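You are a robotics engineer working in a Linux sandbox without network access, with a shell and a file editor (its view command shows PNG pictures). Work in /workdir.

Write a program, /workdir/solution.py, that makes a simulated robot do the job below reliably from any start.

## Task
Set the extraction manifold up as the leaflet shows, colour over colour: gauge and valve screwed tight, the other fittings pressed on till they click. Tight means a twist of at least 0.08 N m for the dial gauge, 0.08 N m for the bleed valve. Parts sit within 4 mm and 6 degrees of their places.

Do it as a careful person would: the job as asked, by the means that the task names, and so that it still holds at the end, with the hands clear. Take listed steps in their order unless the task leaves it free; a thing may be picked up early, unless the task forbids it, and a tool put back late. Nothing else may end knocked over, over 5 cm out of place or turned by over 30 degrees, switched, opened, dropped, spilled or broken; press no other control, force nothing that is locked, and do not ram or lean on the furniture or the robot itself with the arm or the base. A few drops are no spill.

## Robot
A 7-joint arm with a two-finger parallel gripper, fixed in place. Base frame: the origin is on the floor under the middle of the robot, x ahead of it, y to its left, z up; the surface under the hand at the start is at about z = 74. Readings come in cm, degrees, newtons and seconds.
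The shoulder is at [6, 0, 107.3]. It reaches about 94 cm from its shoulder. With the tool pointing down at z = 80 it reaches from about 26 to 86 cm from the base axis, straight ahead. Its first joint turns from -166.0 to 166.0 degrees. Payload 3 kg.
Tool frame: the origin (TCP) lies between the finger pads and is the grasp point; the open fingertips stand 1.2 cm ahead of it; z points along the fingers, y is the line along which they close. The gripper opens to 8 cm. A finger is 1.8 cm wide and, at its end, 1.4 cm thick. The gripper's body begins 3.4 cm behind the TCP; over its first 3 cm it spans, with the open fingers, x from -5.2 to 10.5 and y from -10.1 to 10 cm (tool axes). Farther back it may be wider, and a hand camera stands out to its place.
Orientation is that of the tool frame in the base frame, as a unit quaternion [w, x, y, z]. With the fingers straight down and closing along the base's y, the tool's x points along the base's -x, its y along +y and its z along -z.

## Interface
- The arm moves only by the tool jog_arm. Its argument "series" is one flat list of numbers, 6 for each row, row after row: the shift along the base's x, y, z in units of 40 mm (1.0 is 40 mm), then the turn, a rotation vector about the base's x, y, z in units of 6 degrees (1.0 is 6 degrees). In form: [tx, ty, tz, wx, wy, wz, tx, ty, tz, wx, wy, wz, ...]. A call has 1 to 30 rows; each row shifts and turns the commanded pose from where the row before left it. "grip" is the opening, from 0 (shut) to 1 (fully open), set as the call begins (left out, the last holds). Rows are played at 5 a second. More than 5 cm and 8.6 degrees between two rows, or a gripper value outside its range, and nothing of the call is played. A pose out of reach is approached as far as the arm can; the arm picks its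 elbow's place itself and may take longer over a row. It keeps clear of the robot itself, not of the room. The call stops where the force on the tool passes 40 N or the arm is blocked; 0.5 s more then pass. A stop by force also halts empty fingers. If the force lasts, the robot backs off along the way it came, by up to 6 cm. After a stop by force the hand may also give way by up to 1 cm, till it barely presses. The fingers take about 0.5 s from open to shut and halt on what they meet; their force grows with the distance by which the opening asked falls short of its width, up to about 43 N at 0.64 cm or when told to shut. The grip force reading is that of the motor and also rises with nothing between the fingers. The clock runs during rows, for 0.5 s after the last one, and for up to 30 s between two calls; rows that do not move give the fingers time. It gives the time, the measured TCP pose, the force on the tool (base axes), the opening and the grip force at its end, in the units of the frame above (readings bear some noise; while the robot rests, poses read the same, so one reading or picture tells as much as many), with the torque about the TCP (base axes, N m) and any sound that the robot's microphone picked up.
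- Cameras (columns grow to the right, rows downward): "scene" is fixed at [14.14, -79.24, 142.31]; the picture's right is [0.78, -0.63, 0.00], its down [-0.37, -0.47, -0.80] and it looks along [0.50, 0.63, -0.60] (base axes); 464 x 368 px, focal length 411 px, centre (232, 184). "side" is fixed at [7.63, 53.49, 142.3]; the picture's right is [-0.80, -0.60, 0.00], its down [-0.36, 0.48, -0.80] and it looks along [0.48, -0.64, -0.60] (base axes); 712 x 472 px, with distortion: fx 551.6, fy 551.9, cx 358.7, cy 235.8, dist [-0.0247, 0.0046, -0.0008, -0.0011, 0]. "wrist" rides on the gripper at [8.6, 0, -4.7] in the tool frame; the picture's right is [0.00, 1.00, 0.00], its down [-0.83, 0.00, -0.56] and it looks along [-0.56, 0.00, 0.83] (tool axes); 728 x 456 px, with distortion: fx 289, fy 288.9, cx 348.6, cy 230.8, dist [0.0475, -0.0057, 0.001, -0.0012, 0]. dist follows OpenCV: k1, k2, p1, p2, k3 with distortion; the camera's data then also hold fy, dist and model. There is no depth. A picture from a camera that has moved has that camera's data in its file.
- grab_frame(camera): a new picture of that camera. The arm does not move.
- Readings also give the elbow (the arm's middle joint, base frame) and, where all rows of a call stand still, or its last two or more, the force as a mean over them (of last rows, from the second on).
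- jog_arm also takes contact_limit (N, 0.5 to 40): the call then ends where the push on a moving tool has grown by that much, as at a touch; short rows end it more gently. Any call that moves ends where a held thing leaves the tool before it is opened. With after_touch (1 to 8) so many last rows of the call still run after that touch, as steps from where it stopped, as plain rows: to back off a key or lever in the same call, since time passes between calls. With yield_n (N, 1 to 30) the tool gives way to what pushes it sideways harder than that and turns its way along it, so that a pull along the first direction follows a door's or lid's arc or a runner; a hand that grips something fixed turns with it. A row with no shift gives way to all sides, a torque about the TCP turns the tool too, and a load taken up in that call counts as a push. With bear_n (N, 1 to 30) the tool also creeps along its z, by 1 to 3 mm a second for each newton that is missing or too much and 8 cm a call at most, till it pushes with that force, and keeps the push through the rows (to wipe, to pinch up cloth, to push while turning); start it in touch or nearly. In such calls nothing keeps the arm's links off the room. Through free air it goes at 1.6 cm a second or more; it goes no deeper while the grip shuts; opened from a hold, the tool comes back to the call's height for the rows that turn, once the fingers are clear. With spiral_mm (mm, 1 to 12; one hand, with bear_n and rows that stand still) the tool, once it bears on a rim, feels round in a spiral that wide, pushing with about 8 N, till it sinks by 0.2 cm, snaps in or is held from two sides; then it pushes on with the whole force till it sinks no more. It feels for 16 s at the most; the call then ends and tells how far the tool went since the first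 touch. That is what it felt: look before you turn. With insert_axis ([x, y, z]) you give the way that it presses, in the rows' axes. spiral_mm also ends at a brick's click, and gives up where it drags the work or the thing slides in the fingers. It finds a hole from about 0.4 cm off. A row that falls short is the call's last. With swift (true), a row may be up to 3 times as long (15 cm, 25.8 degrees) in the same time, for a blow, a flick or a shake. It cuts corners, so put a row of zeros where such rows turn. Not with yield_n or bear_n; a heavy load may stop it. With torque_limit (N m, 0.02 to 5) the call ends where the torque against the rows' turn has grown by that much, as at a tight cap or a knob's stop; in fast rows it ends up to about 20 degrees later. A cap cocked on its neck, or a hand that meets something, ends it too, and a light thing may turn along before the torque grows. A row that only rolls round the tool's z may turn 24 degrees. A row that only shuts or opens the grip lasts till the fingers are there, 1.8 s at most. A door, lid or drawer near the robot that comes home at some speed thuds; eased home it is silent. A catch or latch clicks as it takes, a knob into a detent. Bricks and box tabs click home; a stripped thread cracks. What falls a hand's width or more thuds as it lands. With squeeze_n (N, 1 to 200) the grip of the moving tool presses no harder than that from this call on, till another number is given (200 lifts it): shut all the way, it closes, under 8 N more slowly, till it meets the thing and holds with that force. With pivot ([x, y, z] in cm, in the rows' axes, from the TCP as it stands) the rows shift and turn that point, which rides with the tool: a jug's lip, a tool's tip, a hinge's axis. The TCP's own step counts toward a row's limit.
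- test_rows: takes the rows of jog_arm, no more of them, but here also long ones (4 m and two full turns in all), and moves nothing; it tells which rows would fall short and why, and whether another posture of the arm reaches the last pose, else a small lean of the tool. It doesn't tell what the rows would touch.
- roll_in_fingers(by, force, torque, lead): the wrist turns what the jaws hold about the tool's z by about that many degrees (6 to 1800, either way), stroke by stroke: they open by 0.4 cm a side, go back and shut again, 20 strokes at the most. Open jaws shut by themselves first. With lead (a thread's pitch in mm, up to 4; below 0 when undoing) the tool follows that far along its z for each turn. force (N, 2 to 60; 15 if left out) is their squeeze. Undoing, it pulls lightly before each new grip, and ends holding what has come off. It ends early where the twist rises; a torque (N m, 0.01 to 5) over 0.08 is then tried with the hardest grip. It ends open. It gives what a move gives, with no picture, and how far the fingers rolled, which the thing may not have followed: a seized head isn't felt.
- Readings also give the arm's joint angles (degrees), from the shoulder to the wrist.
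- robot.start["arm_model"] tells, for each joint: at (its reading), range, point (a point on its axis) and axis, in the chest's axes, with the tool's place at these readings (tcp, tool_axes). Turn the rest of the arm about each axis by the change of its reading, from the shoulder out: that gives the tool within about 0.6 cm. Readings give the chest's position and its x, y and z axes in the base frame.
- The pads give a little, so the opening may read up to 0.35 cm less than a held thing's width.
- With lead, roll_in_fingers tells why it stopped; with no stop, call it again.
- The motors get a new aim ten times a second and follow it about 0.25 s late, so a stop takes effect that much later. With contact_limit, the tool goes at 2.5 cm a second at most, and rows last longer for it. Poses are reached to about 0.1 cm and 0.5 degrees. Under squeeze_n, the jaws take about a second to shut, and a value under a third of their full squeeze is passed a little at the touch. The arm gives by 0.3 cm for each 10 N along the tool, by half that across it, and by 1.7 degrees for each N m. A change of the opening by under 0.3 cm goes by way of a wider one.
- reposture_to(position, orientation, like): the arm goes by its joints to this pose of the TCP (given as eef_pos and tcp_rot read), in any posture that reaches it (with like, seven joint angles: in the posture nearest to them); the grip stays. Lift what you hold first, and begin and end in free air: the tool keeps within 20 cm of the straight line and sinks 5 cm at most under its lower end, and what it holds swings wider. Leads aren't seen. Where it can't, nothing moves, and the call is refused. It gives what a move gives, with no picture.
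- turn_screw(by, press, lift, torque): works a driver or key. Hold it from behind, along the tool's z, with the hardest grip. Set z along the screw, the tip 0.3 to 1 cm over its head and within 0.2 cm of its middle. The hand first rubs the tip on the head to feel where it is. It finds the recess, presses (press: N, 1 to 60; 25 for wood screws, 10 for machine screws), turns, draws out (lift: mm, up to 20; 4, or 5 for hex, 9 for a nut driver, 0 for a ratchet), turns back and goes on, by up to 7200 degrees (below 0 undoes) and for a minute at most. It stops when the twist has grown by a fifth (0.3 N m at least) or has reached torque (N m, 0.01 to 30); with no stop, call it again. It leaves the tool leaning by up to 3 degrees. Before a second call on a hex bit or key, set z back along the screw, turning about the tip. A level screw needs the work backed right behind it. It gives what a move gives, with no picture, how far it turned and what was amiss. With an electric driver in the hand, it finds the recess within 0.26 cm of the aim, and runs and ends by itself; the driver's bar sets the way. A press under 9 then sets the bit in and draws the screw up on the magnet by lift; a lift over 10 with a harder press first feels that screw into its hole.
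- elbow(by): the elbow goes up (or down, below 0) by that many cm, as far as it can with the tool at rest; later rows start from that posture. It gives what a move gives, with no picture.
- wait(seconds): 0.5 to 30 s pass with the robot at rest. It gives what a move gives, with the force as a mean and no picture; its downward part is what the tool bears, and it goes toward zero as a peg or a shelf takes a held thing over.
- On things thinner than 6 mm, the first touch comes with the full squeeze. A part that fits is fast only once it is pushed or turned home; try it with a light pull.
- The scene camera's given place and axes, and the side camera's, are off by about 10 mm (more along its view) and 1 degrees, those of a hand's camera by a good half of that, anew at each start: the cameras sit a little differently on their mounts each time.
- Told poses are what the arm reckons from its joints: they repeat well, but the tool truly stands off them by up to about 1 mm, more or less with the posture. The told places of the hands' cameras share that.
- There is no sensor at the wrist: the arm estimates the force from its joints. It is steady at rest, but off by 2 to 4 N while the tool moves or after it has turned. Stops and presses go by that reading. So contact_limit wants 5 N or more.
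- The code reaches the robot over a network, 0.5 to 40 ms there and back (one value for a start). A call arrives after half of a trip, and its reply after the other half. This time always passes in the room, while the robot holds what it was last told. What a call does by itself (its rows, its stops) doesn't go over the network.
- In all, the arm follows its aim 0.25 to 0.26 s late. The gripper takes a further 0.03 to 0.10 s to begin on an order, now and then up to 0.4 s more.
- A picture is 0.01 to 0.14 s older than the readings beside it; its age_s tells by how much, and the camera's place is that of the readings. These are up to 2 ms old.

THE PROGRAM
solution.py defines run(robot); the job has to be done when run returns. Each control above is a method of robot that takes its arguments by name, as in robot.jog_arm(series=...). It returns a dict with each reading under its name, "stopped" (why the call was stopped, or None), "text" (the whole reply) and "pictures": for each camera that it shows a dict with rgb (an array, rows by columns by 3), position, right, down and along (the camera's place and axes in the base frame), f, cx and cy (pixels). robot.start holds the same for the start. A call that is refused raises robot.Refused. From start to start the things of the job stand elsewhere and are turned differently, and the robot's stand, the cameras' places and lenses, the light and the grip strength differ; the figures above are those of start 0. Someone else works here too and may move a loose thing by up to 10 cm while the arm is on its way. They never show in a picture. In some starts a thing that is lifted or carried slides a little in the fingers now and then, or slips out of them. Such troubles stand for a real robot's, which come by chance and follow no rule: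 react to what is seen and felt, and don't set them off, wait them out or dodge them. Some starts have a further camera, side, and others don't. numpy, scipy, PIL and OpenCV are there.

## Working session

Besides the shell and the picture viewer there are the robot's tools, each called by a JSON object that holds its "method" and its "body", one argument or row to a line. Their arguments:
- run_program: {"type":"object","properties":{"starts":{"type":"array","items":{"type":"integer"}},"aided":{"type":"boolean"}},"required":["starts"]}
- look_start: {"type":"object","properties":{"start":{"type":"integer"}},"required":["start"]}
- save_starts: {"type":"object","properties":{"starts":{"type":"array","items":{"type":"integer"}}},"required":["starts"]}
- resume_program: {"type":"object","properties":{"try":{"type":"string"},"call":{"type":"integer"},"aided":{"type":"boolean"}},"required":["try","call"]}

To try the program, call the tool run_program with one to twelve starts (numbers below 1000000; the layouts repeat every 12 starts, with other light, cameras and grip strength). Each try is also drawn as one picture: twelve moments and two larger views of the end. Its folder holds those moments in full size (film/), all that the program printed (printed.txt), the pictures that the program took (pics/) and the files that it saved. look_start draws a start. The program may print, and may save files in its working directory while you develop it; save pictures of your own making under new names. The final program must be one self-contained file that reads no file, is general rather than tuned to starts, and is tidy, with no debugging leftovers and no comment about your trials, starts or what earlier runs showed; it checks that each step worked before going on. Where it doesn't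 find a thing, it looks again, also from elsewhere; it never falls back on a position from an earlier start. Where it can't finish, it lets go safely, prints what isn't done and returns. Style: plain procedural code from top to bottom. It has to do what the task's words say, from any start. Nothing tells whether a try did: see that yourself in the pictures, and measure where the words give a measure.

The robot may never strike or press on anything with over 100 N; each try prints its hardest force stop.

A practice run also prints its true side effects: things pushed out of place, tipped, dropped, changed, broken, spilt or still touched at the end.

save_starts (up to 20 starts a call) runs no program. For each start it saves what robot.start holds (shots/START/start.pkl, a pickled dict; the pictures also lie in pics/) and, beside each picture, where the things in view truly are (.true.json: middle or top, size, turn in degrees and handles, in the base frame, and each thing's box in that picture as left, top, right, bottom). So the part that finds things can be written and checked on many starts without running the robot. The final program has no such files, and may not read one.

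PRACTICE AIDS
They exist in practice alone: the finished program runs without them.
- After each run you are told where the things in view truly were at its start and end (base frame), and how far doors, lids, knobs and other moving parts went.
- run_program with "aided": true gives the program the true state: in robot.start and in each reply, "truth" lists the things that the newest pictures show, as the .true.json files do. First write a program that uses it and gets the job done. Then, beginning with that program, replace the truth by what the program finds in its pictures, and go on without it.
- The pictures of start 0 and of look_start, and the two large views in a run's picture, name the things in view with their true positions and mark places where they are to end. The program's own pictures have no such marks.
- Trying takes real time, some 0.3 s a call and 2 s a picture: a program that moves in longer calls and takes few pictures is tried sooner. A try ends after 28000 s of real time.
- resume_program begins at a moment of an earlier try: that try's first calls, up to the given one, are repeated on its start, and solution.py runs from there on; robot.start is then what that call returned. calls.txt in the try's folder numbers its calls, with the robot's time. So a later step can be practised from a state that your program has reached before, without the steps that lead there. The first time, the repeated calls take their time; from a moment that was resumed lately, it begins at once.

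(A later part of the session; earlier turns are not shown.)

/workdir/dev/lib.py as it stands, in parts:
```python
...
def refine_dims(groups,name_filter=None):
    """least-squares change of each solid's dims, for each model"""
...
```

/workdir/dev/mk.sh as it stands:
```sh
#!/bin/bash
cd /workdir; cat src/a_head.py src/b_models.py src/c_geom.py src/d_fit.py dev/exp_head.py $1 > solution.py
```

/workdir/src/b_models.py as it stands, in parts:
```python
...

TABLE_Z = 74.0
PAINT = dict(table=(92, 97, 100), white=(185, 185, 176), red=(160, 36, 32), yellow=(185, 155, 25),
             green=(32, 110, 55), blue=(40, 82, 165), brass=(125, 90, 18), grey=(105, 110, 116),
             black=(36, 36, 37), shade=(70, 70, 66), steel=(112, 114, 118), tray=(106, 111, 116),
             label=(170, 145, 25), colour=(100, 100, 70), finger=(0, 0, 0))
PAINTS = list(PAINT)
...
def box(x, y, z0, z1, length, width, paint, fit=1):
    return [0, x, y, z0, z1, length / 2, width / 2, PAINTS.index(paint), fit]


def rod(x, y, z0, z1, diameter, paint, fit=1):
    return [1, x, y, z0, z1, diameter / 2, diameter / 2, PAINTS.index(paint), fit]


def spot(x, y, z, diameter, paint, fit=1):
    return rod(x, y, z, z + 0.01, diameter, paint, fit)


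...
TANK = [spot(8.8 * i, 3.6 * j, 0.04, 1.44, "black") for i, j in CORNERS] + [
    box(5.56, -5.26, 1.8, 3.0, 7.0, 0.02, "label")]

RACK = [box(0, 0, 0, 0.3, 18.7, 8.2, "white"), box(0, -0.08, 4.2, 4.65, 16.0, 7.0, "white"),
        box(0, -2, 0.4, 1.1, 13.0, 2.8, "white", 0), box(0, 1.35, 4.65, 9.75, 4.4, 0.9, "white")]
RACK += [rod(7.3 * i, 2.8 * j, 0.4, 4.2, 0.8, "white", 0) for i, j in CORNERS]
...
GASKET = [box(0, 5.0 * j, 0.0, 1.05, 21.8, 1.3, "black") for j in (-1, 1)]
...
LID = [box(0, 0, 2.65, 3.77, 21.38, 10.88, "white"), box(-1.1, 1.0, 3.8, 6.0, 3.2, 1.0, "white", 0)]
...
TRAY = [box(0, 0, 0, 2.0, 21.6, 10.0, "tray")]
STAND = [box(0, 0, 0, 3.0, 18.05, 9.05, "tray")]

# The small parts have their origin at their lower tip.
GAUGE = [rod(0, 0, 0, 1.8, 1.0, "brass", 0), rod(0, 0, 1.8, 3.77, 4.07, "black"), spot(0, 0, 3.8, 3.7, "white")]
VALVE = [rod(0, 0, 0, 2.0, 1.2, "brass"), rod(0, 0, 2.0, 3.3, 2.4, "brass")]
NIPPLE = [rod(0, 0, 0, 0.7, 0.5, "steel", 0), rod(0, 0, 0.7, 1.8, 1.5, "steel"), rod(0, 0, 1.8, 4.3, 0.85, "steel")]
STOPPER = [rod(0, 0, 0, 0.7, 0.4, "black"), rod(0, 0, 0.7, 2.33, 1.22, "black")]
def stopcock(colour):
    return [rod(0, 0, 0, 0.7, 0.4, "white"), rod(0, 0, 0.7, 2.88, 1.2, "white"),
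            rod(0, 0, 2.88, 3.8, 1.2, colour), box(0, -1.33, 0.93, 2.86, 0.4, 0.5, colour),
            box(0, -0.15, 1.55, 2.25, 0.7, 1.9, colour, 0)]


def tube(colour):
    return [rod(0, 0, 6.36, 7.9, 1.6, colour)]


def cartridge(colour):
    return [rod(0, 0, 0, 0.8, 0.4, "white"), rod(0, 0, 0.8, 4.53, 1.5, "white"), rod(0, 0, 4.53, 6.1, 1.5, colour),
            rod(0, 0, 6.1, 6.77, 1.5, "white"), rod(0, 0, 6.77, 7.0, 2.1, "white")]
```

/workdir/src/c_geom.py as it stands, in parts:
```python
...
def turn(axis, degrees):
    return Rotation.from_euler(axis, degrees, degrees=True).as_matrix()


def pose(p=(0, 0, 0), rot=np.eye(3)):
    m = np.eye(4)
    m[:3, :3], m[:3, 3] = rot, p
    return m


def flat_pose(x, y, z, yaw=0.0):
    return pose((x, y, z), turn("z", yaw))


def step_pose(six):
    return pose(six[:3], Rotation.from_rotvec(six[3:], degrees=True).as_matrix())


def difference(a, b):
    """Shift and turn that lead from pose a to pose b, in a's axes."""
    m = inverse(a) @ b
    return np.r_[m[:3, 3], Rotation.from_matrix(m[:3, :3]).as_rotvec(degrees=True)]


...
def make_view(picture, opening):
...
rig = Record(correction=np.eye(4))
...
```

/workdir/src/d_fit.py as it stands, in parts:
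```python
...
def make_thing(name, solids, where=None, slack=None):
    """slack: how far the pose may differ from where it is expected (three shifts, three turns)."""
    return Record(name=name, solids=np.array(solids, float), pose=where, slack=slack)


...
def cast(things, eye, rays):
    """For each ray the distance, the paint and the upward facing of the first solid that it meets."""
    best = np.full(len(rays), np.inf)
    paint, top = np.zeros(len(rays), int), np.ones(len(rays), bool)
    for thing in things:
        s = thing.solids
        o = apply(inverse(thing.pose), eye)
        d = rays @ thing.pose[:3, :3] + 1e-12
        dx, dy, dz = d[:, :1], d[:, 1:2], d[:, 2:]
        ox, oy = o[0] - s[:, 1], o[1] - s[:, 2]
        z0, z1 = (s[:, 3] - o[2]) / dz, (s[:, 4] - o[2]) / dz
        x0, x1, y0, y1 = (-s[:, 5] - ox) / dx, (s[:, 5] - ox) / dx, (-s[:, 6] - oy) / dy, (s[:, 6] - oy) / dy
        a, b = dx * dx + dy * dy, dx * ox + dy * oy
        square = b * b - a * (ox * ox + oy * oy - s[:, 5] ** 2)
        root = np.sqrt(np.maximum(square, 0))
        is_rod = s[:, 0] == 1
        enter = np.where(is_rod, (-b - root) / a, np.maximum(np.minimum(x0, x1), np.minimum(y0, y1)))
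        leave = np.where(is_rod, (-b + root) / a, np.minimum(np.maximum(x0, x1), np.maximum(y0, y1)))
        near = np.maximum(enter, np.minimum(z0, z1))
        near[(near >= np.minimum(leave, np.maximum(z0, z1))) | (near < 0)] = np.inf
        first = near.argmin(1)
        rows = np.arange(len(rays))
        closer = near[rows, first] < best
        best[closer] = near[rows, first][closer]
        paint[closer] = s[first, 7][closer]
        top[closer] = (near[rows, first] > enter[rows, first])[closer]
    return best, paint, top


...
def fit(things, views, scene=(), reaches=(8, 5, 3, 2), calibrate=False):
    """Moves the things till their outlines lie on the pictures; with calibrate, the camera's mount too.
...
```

View /workdir/v/z.png

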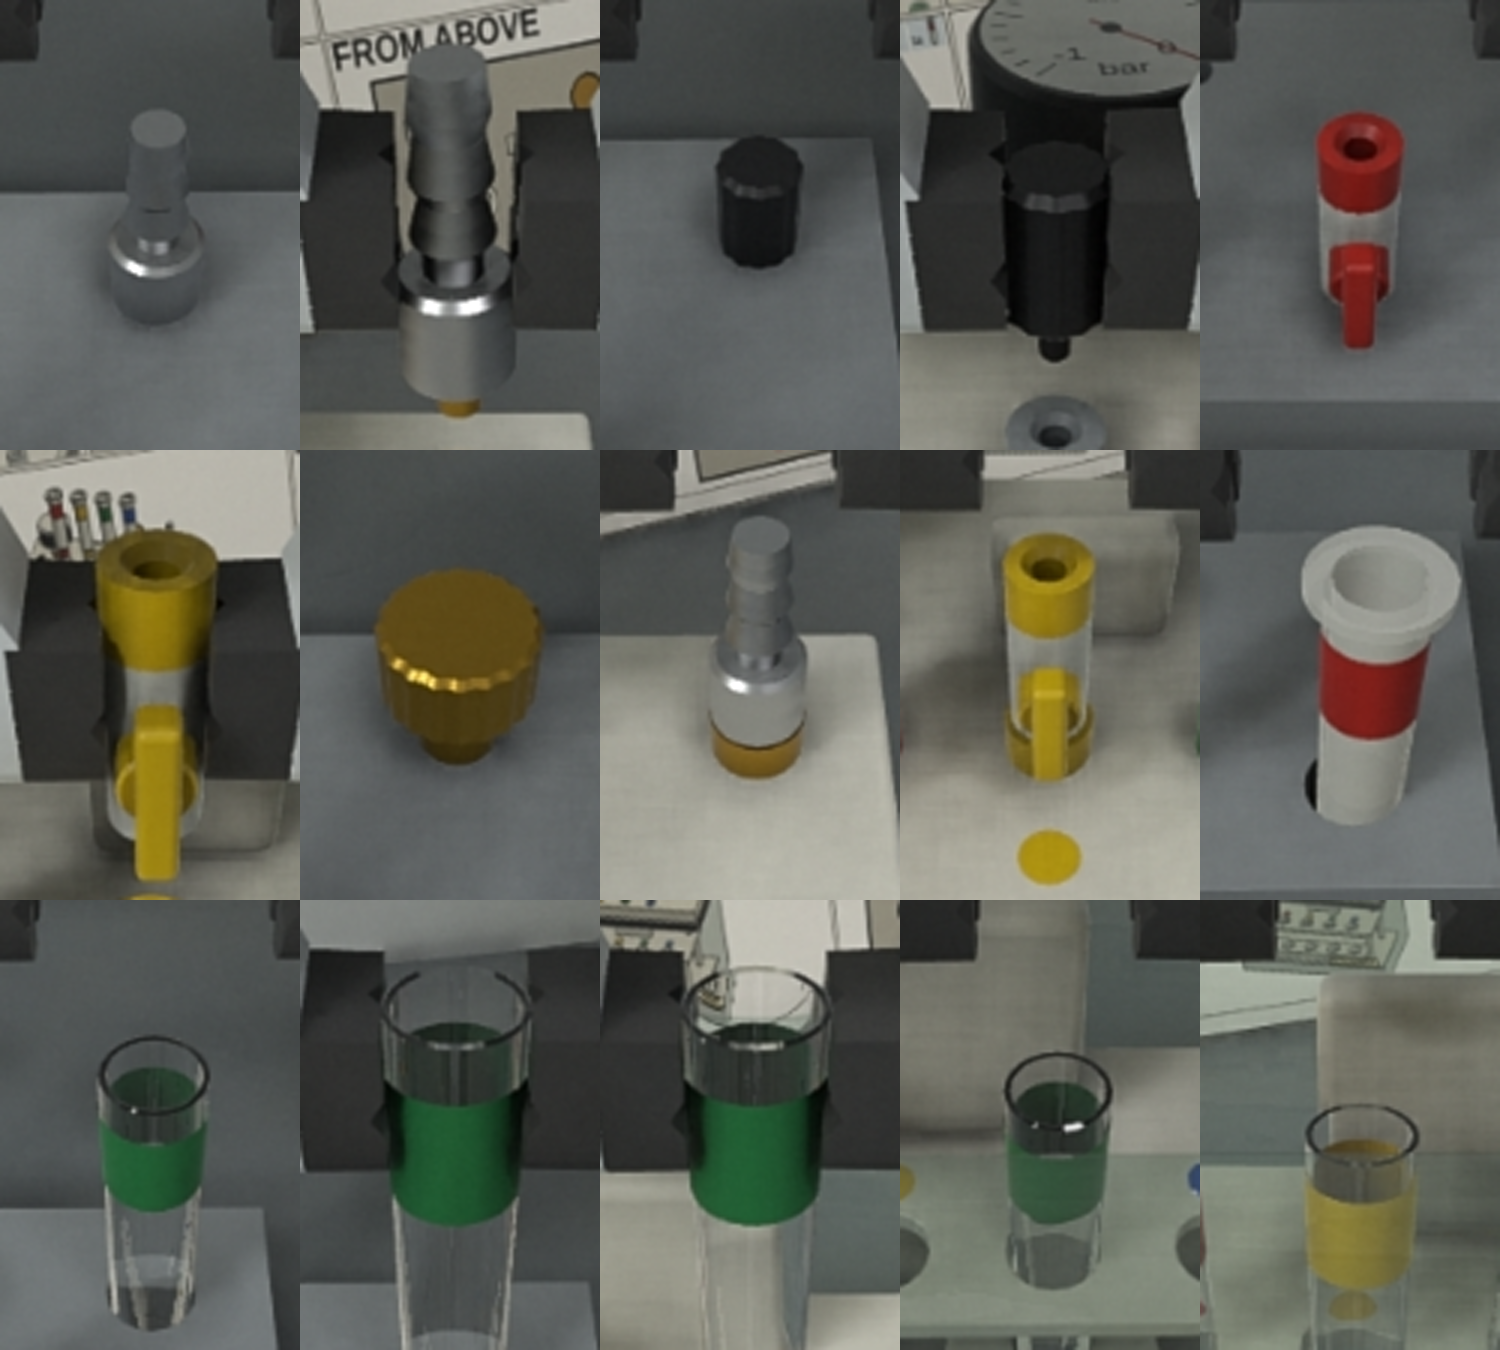

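```bash
cd /workdir; python3 - <<'E'
s=open('src/b_models.py').read()
s=s.replace('TABLE_Z = 74.0\n','')
s=s.replace('finger=(0, 0, 0))','finger=(0, 0, 0), glass=(0, 0, 0))')
s=s.replace('''    box(5.56, -5.26, 1.8, 3.0, 7.0, 0.02, "label")]
''','''    box(5.56, -5.26, 1.8, 3.0, 7.0, 0.02, "label")]
TANK += [box(0, 4.83 * j, 0, 11.4, 21.0, 0.85, "glass", 0) for j in (-1, 1)]
TANK += [box(10.08 * i, 0, 0, 11.4, 0.85, 10.5, "glass", 0) for i in (-1, 1)]
''')
s=s.replace('''STAND = [box(0, 0, 0, 3.0, 18.05, 9.05, "tray")]
''','''STAND = [box(0, 0, 0, 3.0, 18.05, 9.05, "tray")]
LEAFLET = [box(0, 0.1, 0, 30.0, 42.0, 0.2, "white")]
''')
s=s.replace('''    return [rod(0, 0, 0, 0.7, 0.4, "white"), rod(0, 0, 0.7, 2.88, 1.2, "white"),
            rod(0, 0, 2.88, 3.8, 1.2, colour),''','''    return [rod(0, 0, 0, 0.7, 0.4, "steel", 0), rod(0, 0, 0.7, 2.8, 1.15, "steel", 0),
            rod(0, 0, 2.8, 3.7, 1.2, colour),''')
s=s.replace('''    return [rod(0, 0, 6.36, 7.9, 1.6, colour)]''','''    return [rod(0, 0, 6.36, 7.9, 1.6, colour), spot(0, 0, 7.9, 1.6, "shade", 0), rod(0, 0, 0, 8.6, 1.6, "glass", 0)]''')
s=s.replace('rod(0, 0, 0, 0.7, 0.5, "steel", 0)','rod(0, 0, 0, 0.7, 0.6, "brass")')
s=s.replace('VALVE = [rod(0, 0, 0, 2.0, 1.2, "brass"),','VALVE = [rod(0, 0, 0, 0.8, 0.8, "brass"), rod(0, 0, 0.8, 2.0, 1.15, "brass"),')
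open('src/b_models.py','w').write(s)
s=open('src/d_fit.py').read()
s=s.replace('''        s = thing.solids
        o =''','''        s = thing.solids[thing.solids[:, 7] != PAINTS.index("glass")]
        o =''')
open('src/d_fit.py','w').write(s)
E
cat > dev/fit1.py <<'E'
import sys,time; sys.path.insert(0,'dev')
from lib import *
L=pickle.load(open('runs/004_start0/views.pkl','rb'))
V={v['name']:make_view(v['pic'],8.0) for v in L}
rig.correction=step_pose([0.195,-0.084,-0.83,0.05,-0.296,0.312])
FL=(1,1,0.1,0.1,0.1,3); SM=(0.3,0.3,0.003,0.03,0.03,3)
tray=flat_pose(49.82,-39.693,73.9,-112.64); stand=flat_pose(83.692,17.097,73.95,-100.56)
T=[make_thing('lid',LID,flat_pose(70.554,-36.131,73.9,-108.29),FL),make_thing('rack',RACK,flat_pose(69.923,18.861,73.91,-88.08),FL),
   make_thing('tank',TANK,flat_pose(61.665,-10.017,73.92,-109.7),FL),make_thing('gasket',GASKET,flat_pose(56.453,15.082,73.9,-98.98),FL)]
T+=[make_thing('tray',TRAY,tray,FL),make_thing('stand',STAND,stand,FL)]
for n,m,x,y,z in [('gauge',GAUGE,-7.8,2.7,1.2),('valve',VALVE,0,2.7,1.2),('nipple',NIPPLE,4.4,2.7,1.2),('stopper:b',STOPPER,8.8,2.7,1.3),('stopper:f',STOPPER,8.8,-2.7,1.3)]:
    T.append(make_thing(n,m,tray@flat_pose(x,y,z),SM))
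for c,x in zip(['green','red','blue','yellow'],[-8.8,-4.4,0,4.4]): T.append(make_thing('stopcock:'+c,stopcock(c),tray@flat_pose(x,-2.7,1.3),SM))
for c,x in zip(['yellow','blue','red','green'],[-6.6,-2.2,2.2,6.6]): T.append(make_thing('tube:'+c,tube(c),stand@flat_pose(x,2.4,0.6),SM))
for c,x in zip(['green','yellow','blue','red'],[-6.6,-2.2,2.2,6.6]): T.append(make_thing('cartridge:'+c,cartridge(c),stand@flat_pose(x,-2.4,0.6)@pose(rot=turn('y',2)),(0.3,0.3,0.003,3,3,3)))
G=fit(T,list(V.values()),reaches=(5,3,2,2),calibrate=True)
print('mount',difference(np.eye(4),rig.correction))
for k,t in enumerate(T): print(t.name,t.pose[:3,3],round(t.support,2),t.count, difference(tray if k<15 else stand,t.pose) if k>5 else '')
refine_dims(G,['gauge','valve','nipple','stopper','stopcock','tube','cartridge','tank','gasket','tray','stand'])
E
python3 dev/fit1.py
```

```text
mount [ 0.197 -0.103 -0.805  0.062 -0.298  0.307]
lid [ 70.547 -36.128  73.88 ] 0.96 3360 
rack [69.919 18.861 73.865] 0.86 1954 
tank [ 61.661 -10.024  73.911] 0.79 699 
gasket [56.447 15.081 73.858] 0.65 1035 
tray [ 49.821 -39.692  73.877] 0.7 918 
stand [83.693 17.099 74.008] 0.58 803 
gauge [ 55.31  -33.534  75.097] 0.9 597 [-7.797  2.696  1.197  0.002 -0.    -1.541]
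valve [ 52.311 -40.734  75.1  ] 0.88 306 [ 0.002  2.7    1.2   -0.    -0.     0.003]
nipple [ 50.616 -44.803  75.1  ] 0.71 101 [4.41  2.701 1.2   0.    0.    0.017]
stopper:b [ 48.922 -48.858  75.2  ] 0.99 191 [ 8.805  2.699  1.3    0.    -0.    -0.082]
stopper:f [ 43.942 -46.775  75.2  ] 1.0 186 [ 8.798 -2.699  1.3    0.    -0.    -0.164]
stopcock:green [ 50.741 -30.524  75.201] 0.71 213 [-8.817 -2.679  1.301  0.001 -0.     0.36 ]
stopcock:red [ 49.043 -34.596  75.2  ] 0.72 180 [-4.405 -2.679  1.3   -0.     0.     0.28 ]
stopcock:blue [ 47.342 -38.66   75.201] 0.74 166 [ 0.001 -2.685  1.301  0.     0.     0.179]
stopcock:yellow [ 45.651 -42.72   75.2  ] 0.67 160 [ 4.399 -2.683  1.3    0.     0.     0.506]
tube:yellow [87.247 23.167 74.549] 0.69 133 [-6.619  2.382  0.599  0.    -0.     0.009]
tube:blue [86.415 18.832 74.55 ] 0.82 167 [-2.205  2.359  0.6   -0.     0.    -0.006]
tube:red [85.611 14.503 74.549] 0.86 208 [ 2.198  2.361  0.599 -0.     0.    -0.004]
tube:green [84.802 10.172 74.549] 0.77 186 [6.604 2.36  0.599 0.    0.    0.01 ]
cartridge:green [82.542 24.03  74.551] 0.96 447 [-6.605 -2.401  0.601 -0.142  2.525  0.291]
cartridge:yellow [81.722 19.672 74.55 ] 0.9 407 [-2.17  -2.408  0.6   -0.35   2.376  2.516]
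cartridge:blue [80.894 15.364 74.551] 0.93 498 [ 2.216 -2.433  0.601 -0.538  2.618 -1.707]
cartridge:red [80.111 11.051 74.552] 0.92 505 [ 6.599 -2.412  0.602 -0.516  2.984 -0.363]
tank        0 black   n= 148 ok=1.00 [-8.81 -3.6   0.04  0.04  1.45  1.44]  d [-0.01 -0.   -0.   -0.01  0.01 -0.  ]  rms 0.3
tank        1 black   n= 120 ok=0.93 [ 8.81 -3.6   0.04  0.02  1.42  1.44]  d [ 0.01  0.   -0.   -0.03 -0.02 -0.  ]  rms 0.31
tank        2 black   n= 122 ok=0.95 [8.81 3.6  0.04 0.05 1.44 1.44]  d [ 0.01  0.   -0.   -0.   -0.   -0.  ]  rms 0.31
tank        3 black   n= 152 ok=0.99 [-8.81  3.6   0.04  0.05  1.46  1.44]  d [-0.01  0.   -0.    0.    0.02 -0.  ]  rms 0.32
tank        4 label   n= 346 ok=0.64 [ 5.5  -5.27  1.78  3.02  6.9   0.  ]  d [-0.06 -0.01 -0.02  0.02 -0.1  -0.02]  rms 0.27
gasket      1 black   n= 626 ok=0.67 [ 0.    5.01  0.02  1.03 21.82  1.31]  d [ 0.    0.01  0.02 -0.02  0.02  0.01]  rms 0.21
gasket      3 black   n= 361 ok=0.82 [10.25 -0.   -0.05  1.06  1.28  8.7 ]  d [ 0.   -0.   -0.05  0.01 -0.02  0.  ]  rms 0.17
gasket      0 black   n= 325 ok=0.77 [-0.   -5.    0.01  1.05 21.79  1.3 ]  d [-0.   -0.    0.01 -0.   -0.01  0.  ]  rms 0.16
gasket      2 black   n= 280 ok=0.57 [-10.25   0.05   0.05   1.03   1.32   8.71]  d [-0.    0.05  0.05 -0.02  0.02  0.01]  rms 0.15
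tray        0 tray    n=1314 ok=0.75 [-0.    0.   -0.01  2.   21.6  10.  ]  d [-0.    0.   -0.01 -0.    0.    0.  ]  rms 0.17
stand       0 tray    n=1390 ok=0.59 [-0.   -0.   -0.16  3.   18.05  9.04]  d [-0.   -0.   -0.16  0.   -0.   -0.01]  rms 0.15
gauge       1 black   n= 402 ok=0.85 [-0.    0.    1.77  3.74  4.07  4.07]  d [-0.    0.   -0.03 -0.03 -0.   -0.  ]  rms 0.22
gauge       2 white   n= 261 ok=1.00 [-0.    0.01  3.8   3.8   3.71  3.7 ]  d [-0.    0.01 -0.   -0.01  0.01 -0.  ]  rms 0.17
valve       2 brass   n= 266 ok=0.91 [ 0.   -0.    2.09  3.29  2.4   2.4 ]  d [ 0.   -0.    0.09 -0.01 -0.   -0.  ]  rms 0.28
valve       1 brass   n=  77 ok=1.00 [ 0.   -0.    0.77  2.    1.23  1.15]  d [ 0.   -0.   -0.03  0.    0.08 -0.  ]  rms 0.2
valve       0 brass   n=   3 ok=1.00 [-0.02 -0.04  0.    0.68  0.82  0.8 ]  d [-0.02 -0.04 -0.   -0.12  0.02 -0.  ]  rms 0.15
nipple      1 steel   n=  58 ok=0.88 [-0.   -0.    0.76  1.71  1.49  1.5 ]  d [-0.   -0.    0.06 -0.09 -0.01 -0.  ]  rms 0.21
nipple      2 steel   n=  85 ok=0.76 [ 0.02 -0.    1.8   4.3   0.86  0.85]  d [ 0.02 -0.    0.   -0.    0.01 -0.  ]  rms 0.33
stopper     1 black   n= 378 ok=1.00 [0.   0.   0.72 2.29 1.22 1.22]  d [ 0.    0.    0.02 -0.04  0.   -0.  ]  rms 0.21
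stopcock    2 green   n= 622 ok=0.81 [ 0.   -0.01  2.98  3.79  1.16  1.2 ]  d [ 0.   -0.01  0.18  0.09 -0.04 -0.  ]  rms 0.27
stopcock    3 green   n= 393 ok=0.96 [ 0.   -1.34  1.02  2.94  0.39  0.49]  d [ 0.   -0.01  0.09  0.08 -0.01 -0.01]  rms 0.24
tube        0 yellow  n= 881 ok=0.89 [-0.    0.03  6.29  7.87  1.57  1.6 ]  d [-0.    0.03 -0.07 -0.03 -0.03 -0.  ]  rms 0.26
cartridge   1 white   n= 572 ok=0.94 [-0.   -0.01  0.8   4.58  1.51  1.5 ]  d [-0.   -0.01  0.    0.05  0.01 -0.  ]  rms 0.23
cartridge   2 green   n= 633 ok=0.96 [-0.01 -0.02  4.59  6.16  1.51  1.5 ]  d [-0.01 -0.02  0.06  0.06  0.01 -0.  ]  rms 0.21
cartridge   3 white   n= 228 ok=0.94 [-0.01 -0.03  6.16  6.77  1.5   1.5 ]  d [-0.01 -0.03  0.06  0.    0.   -0.  ]  rms 0.2
cartridge   4 white   n= 576 ok=0.96 [-0.   -0.02  6.81  7.    2.1   2.1 ]  d [-0.   -0.02  0.04 -0.   -0.   -0.  ]  rms 0.21
```

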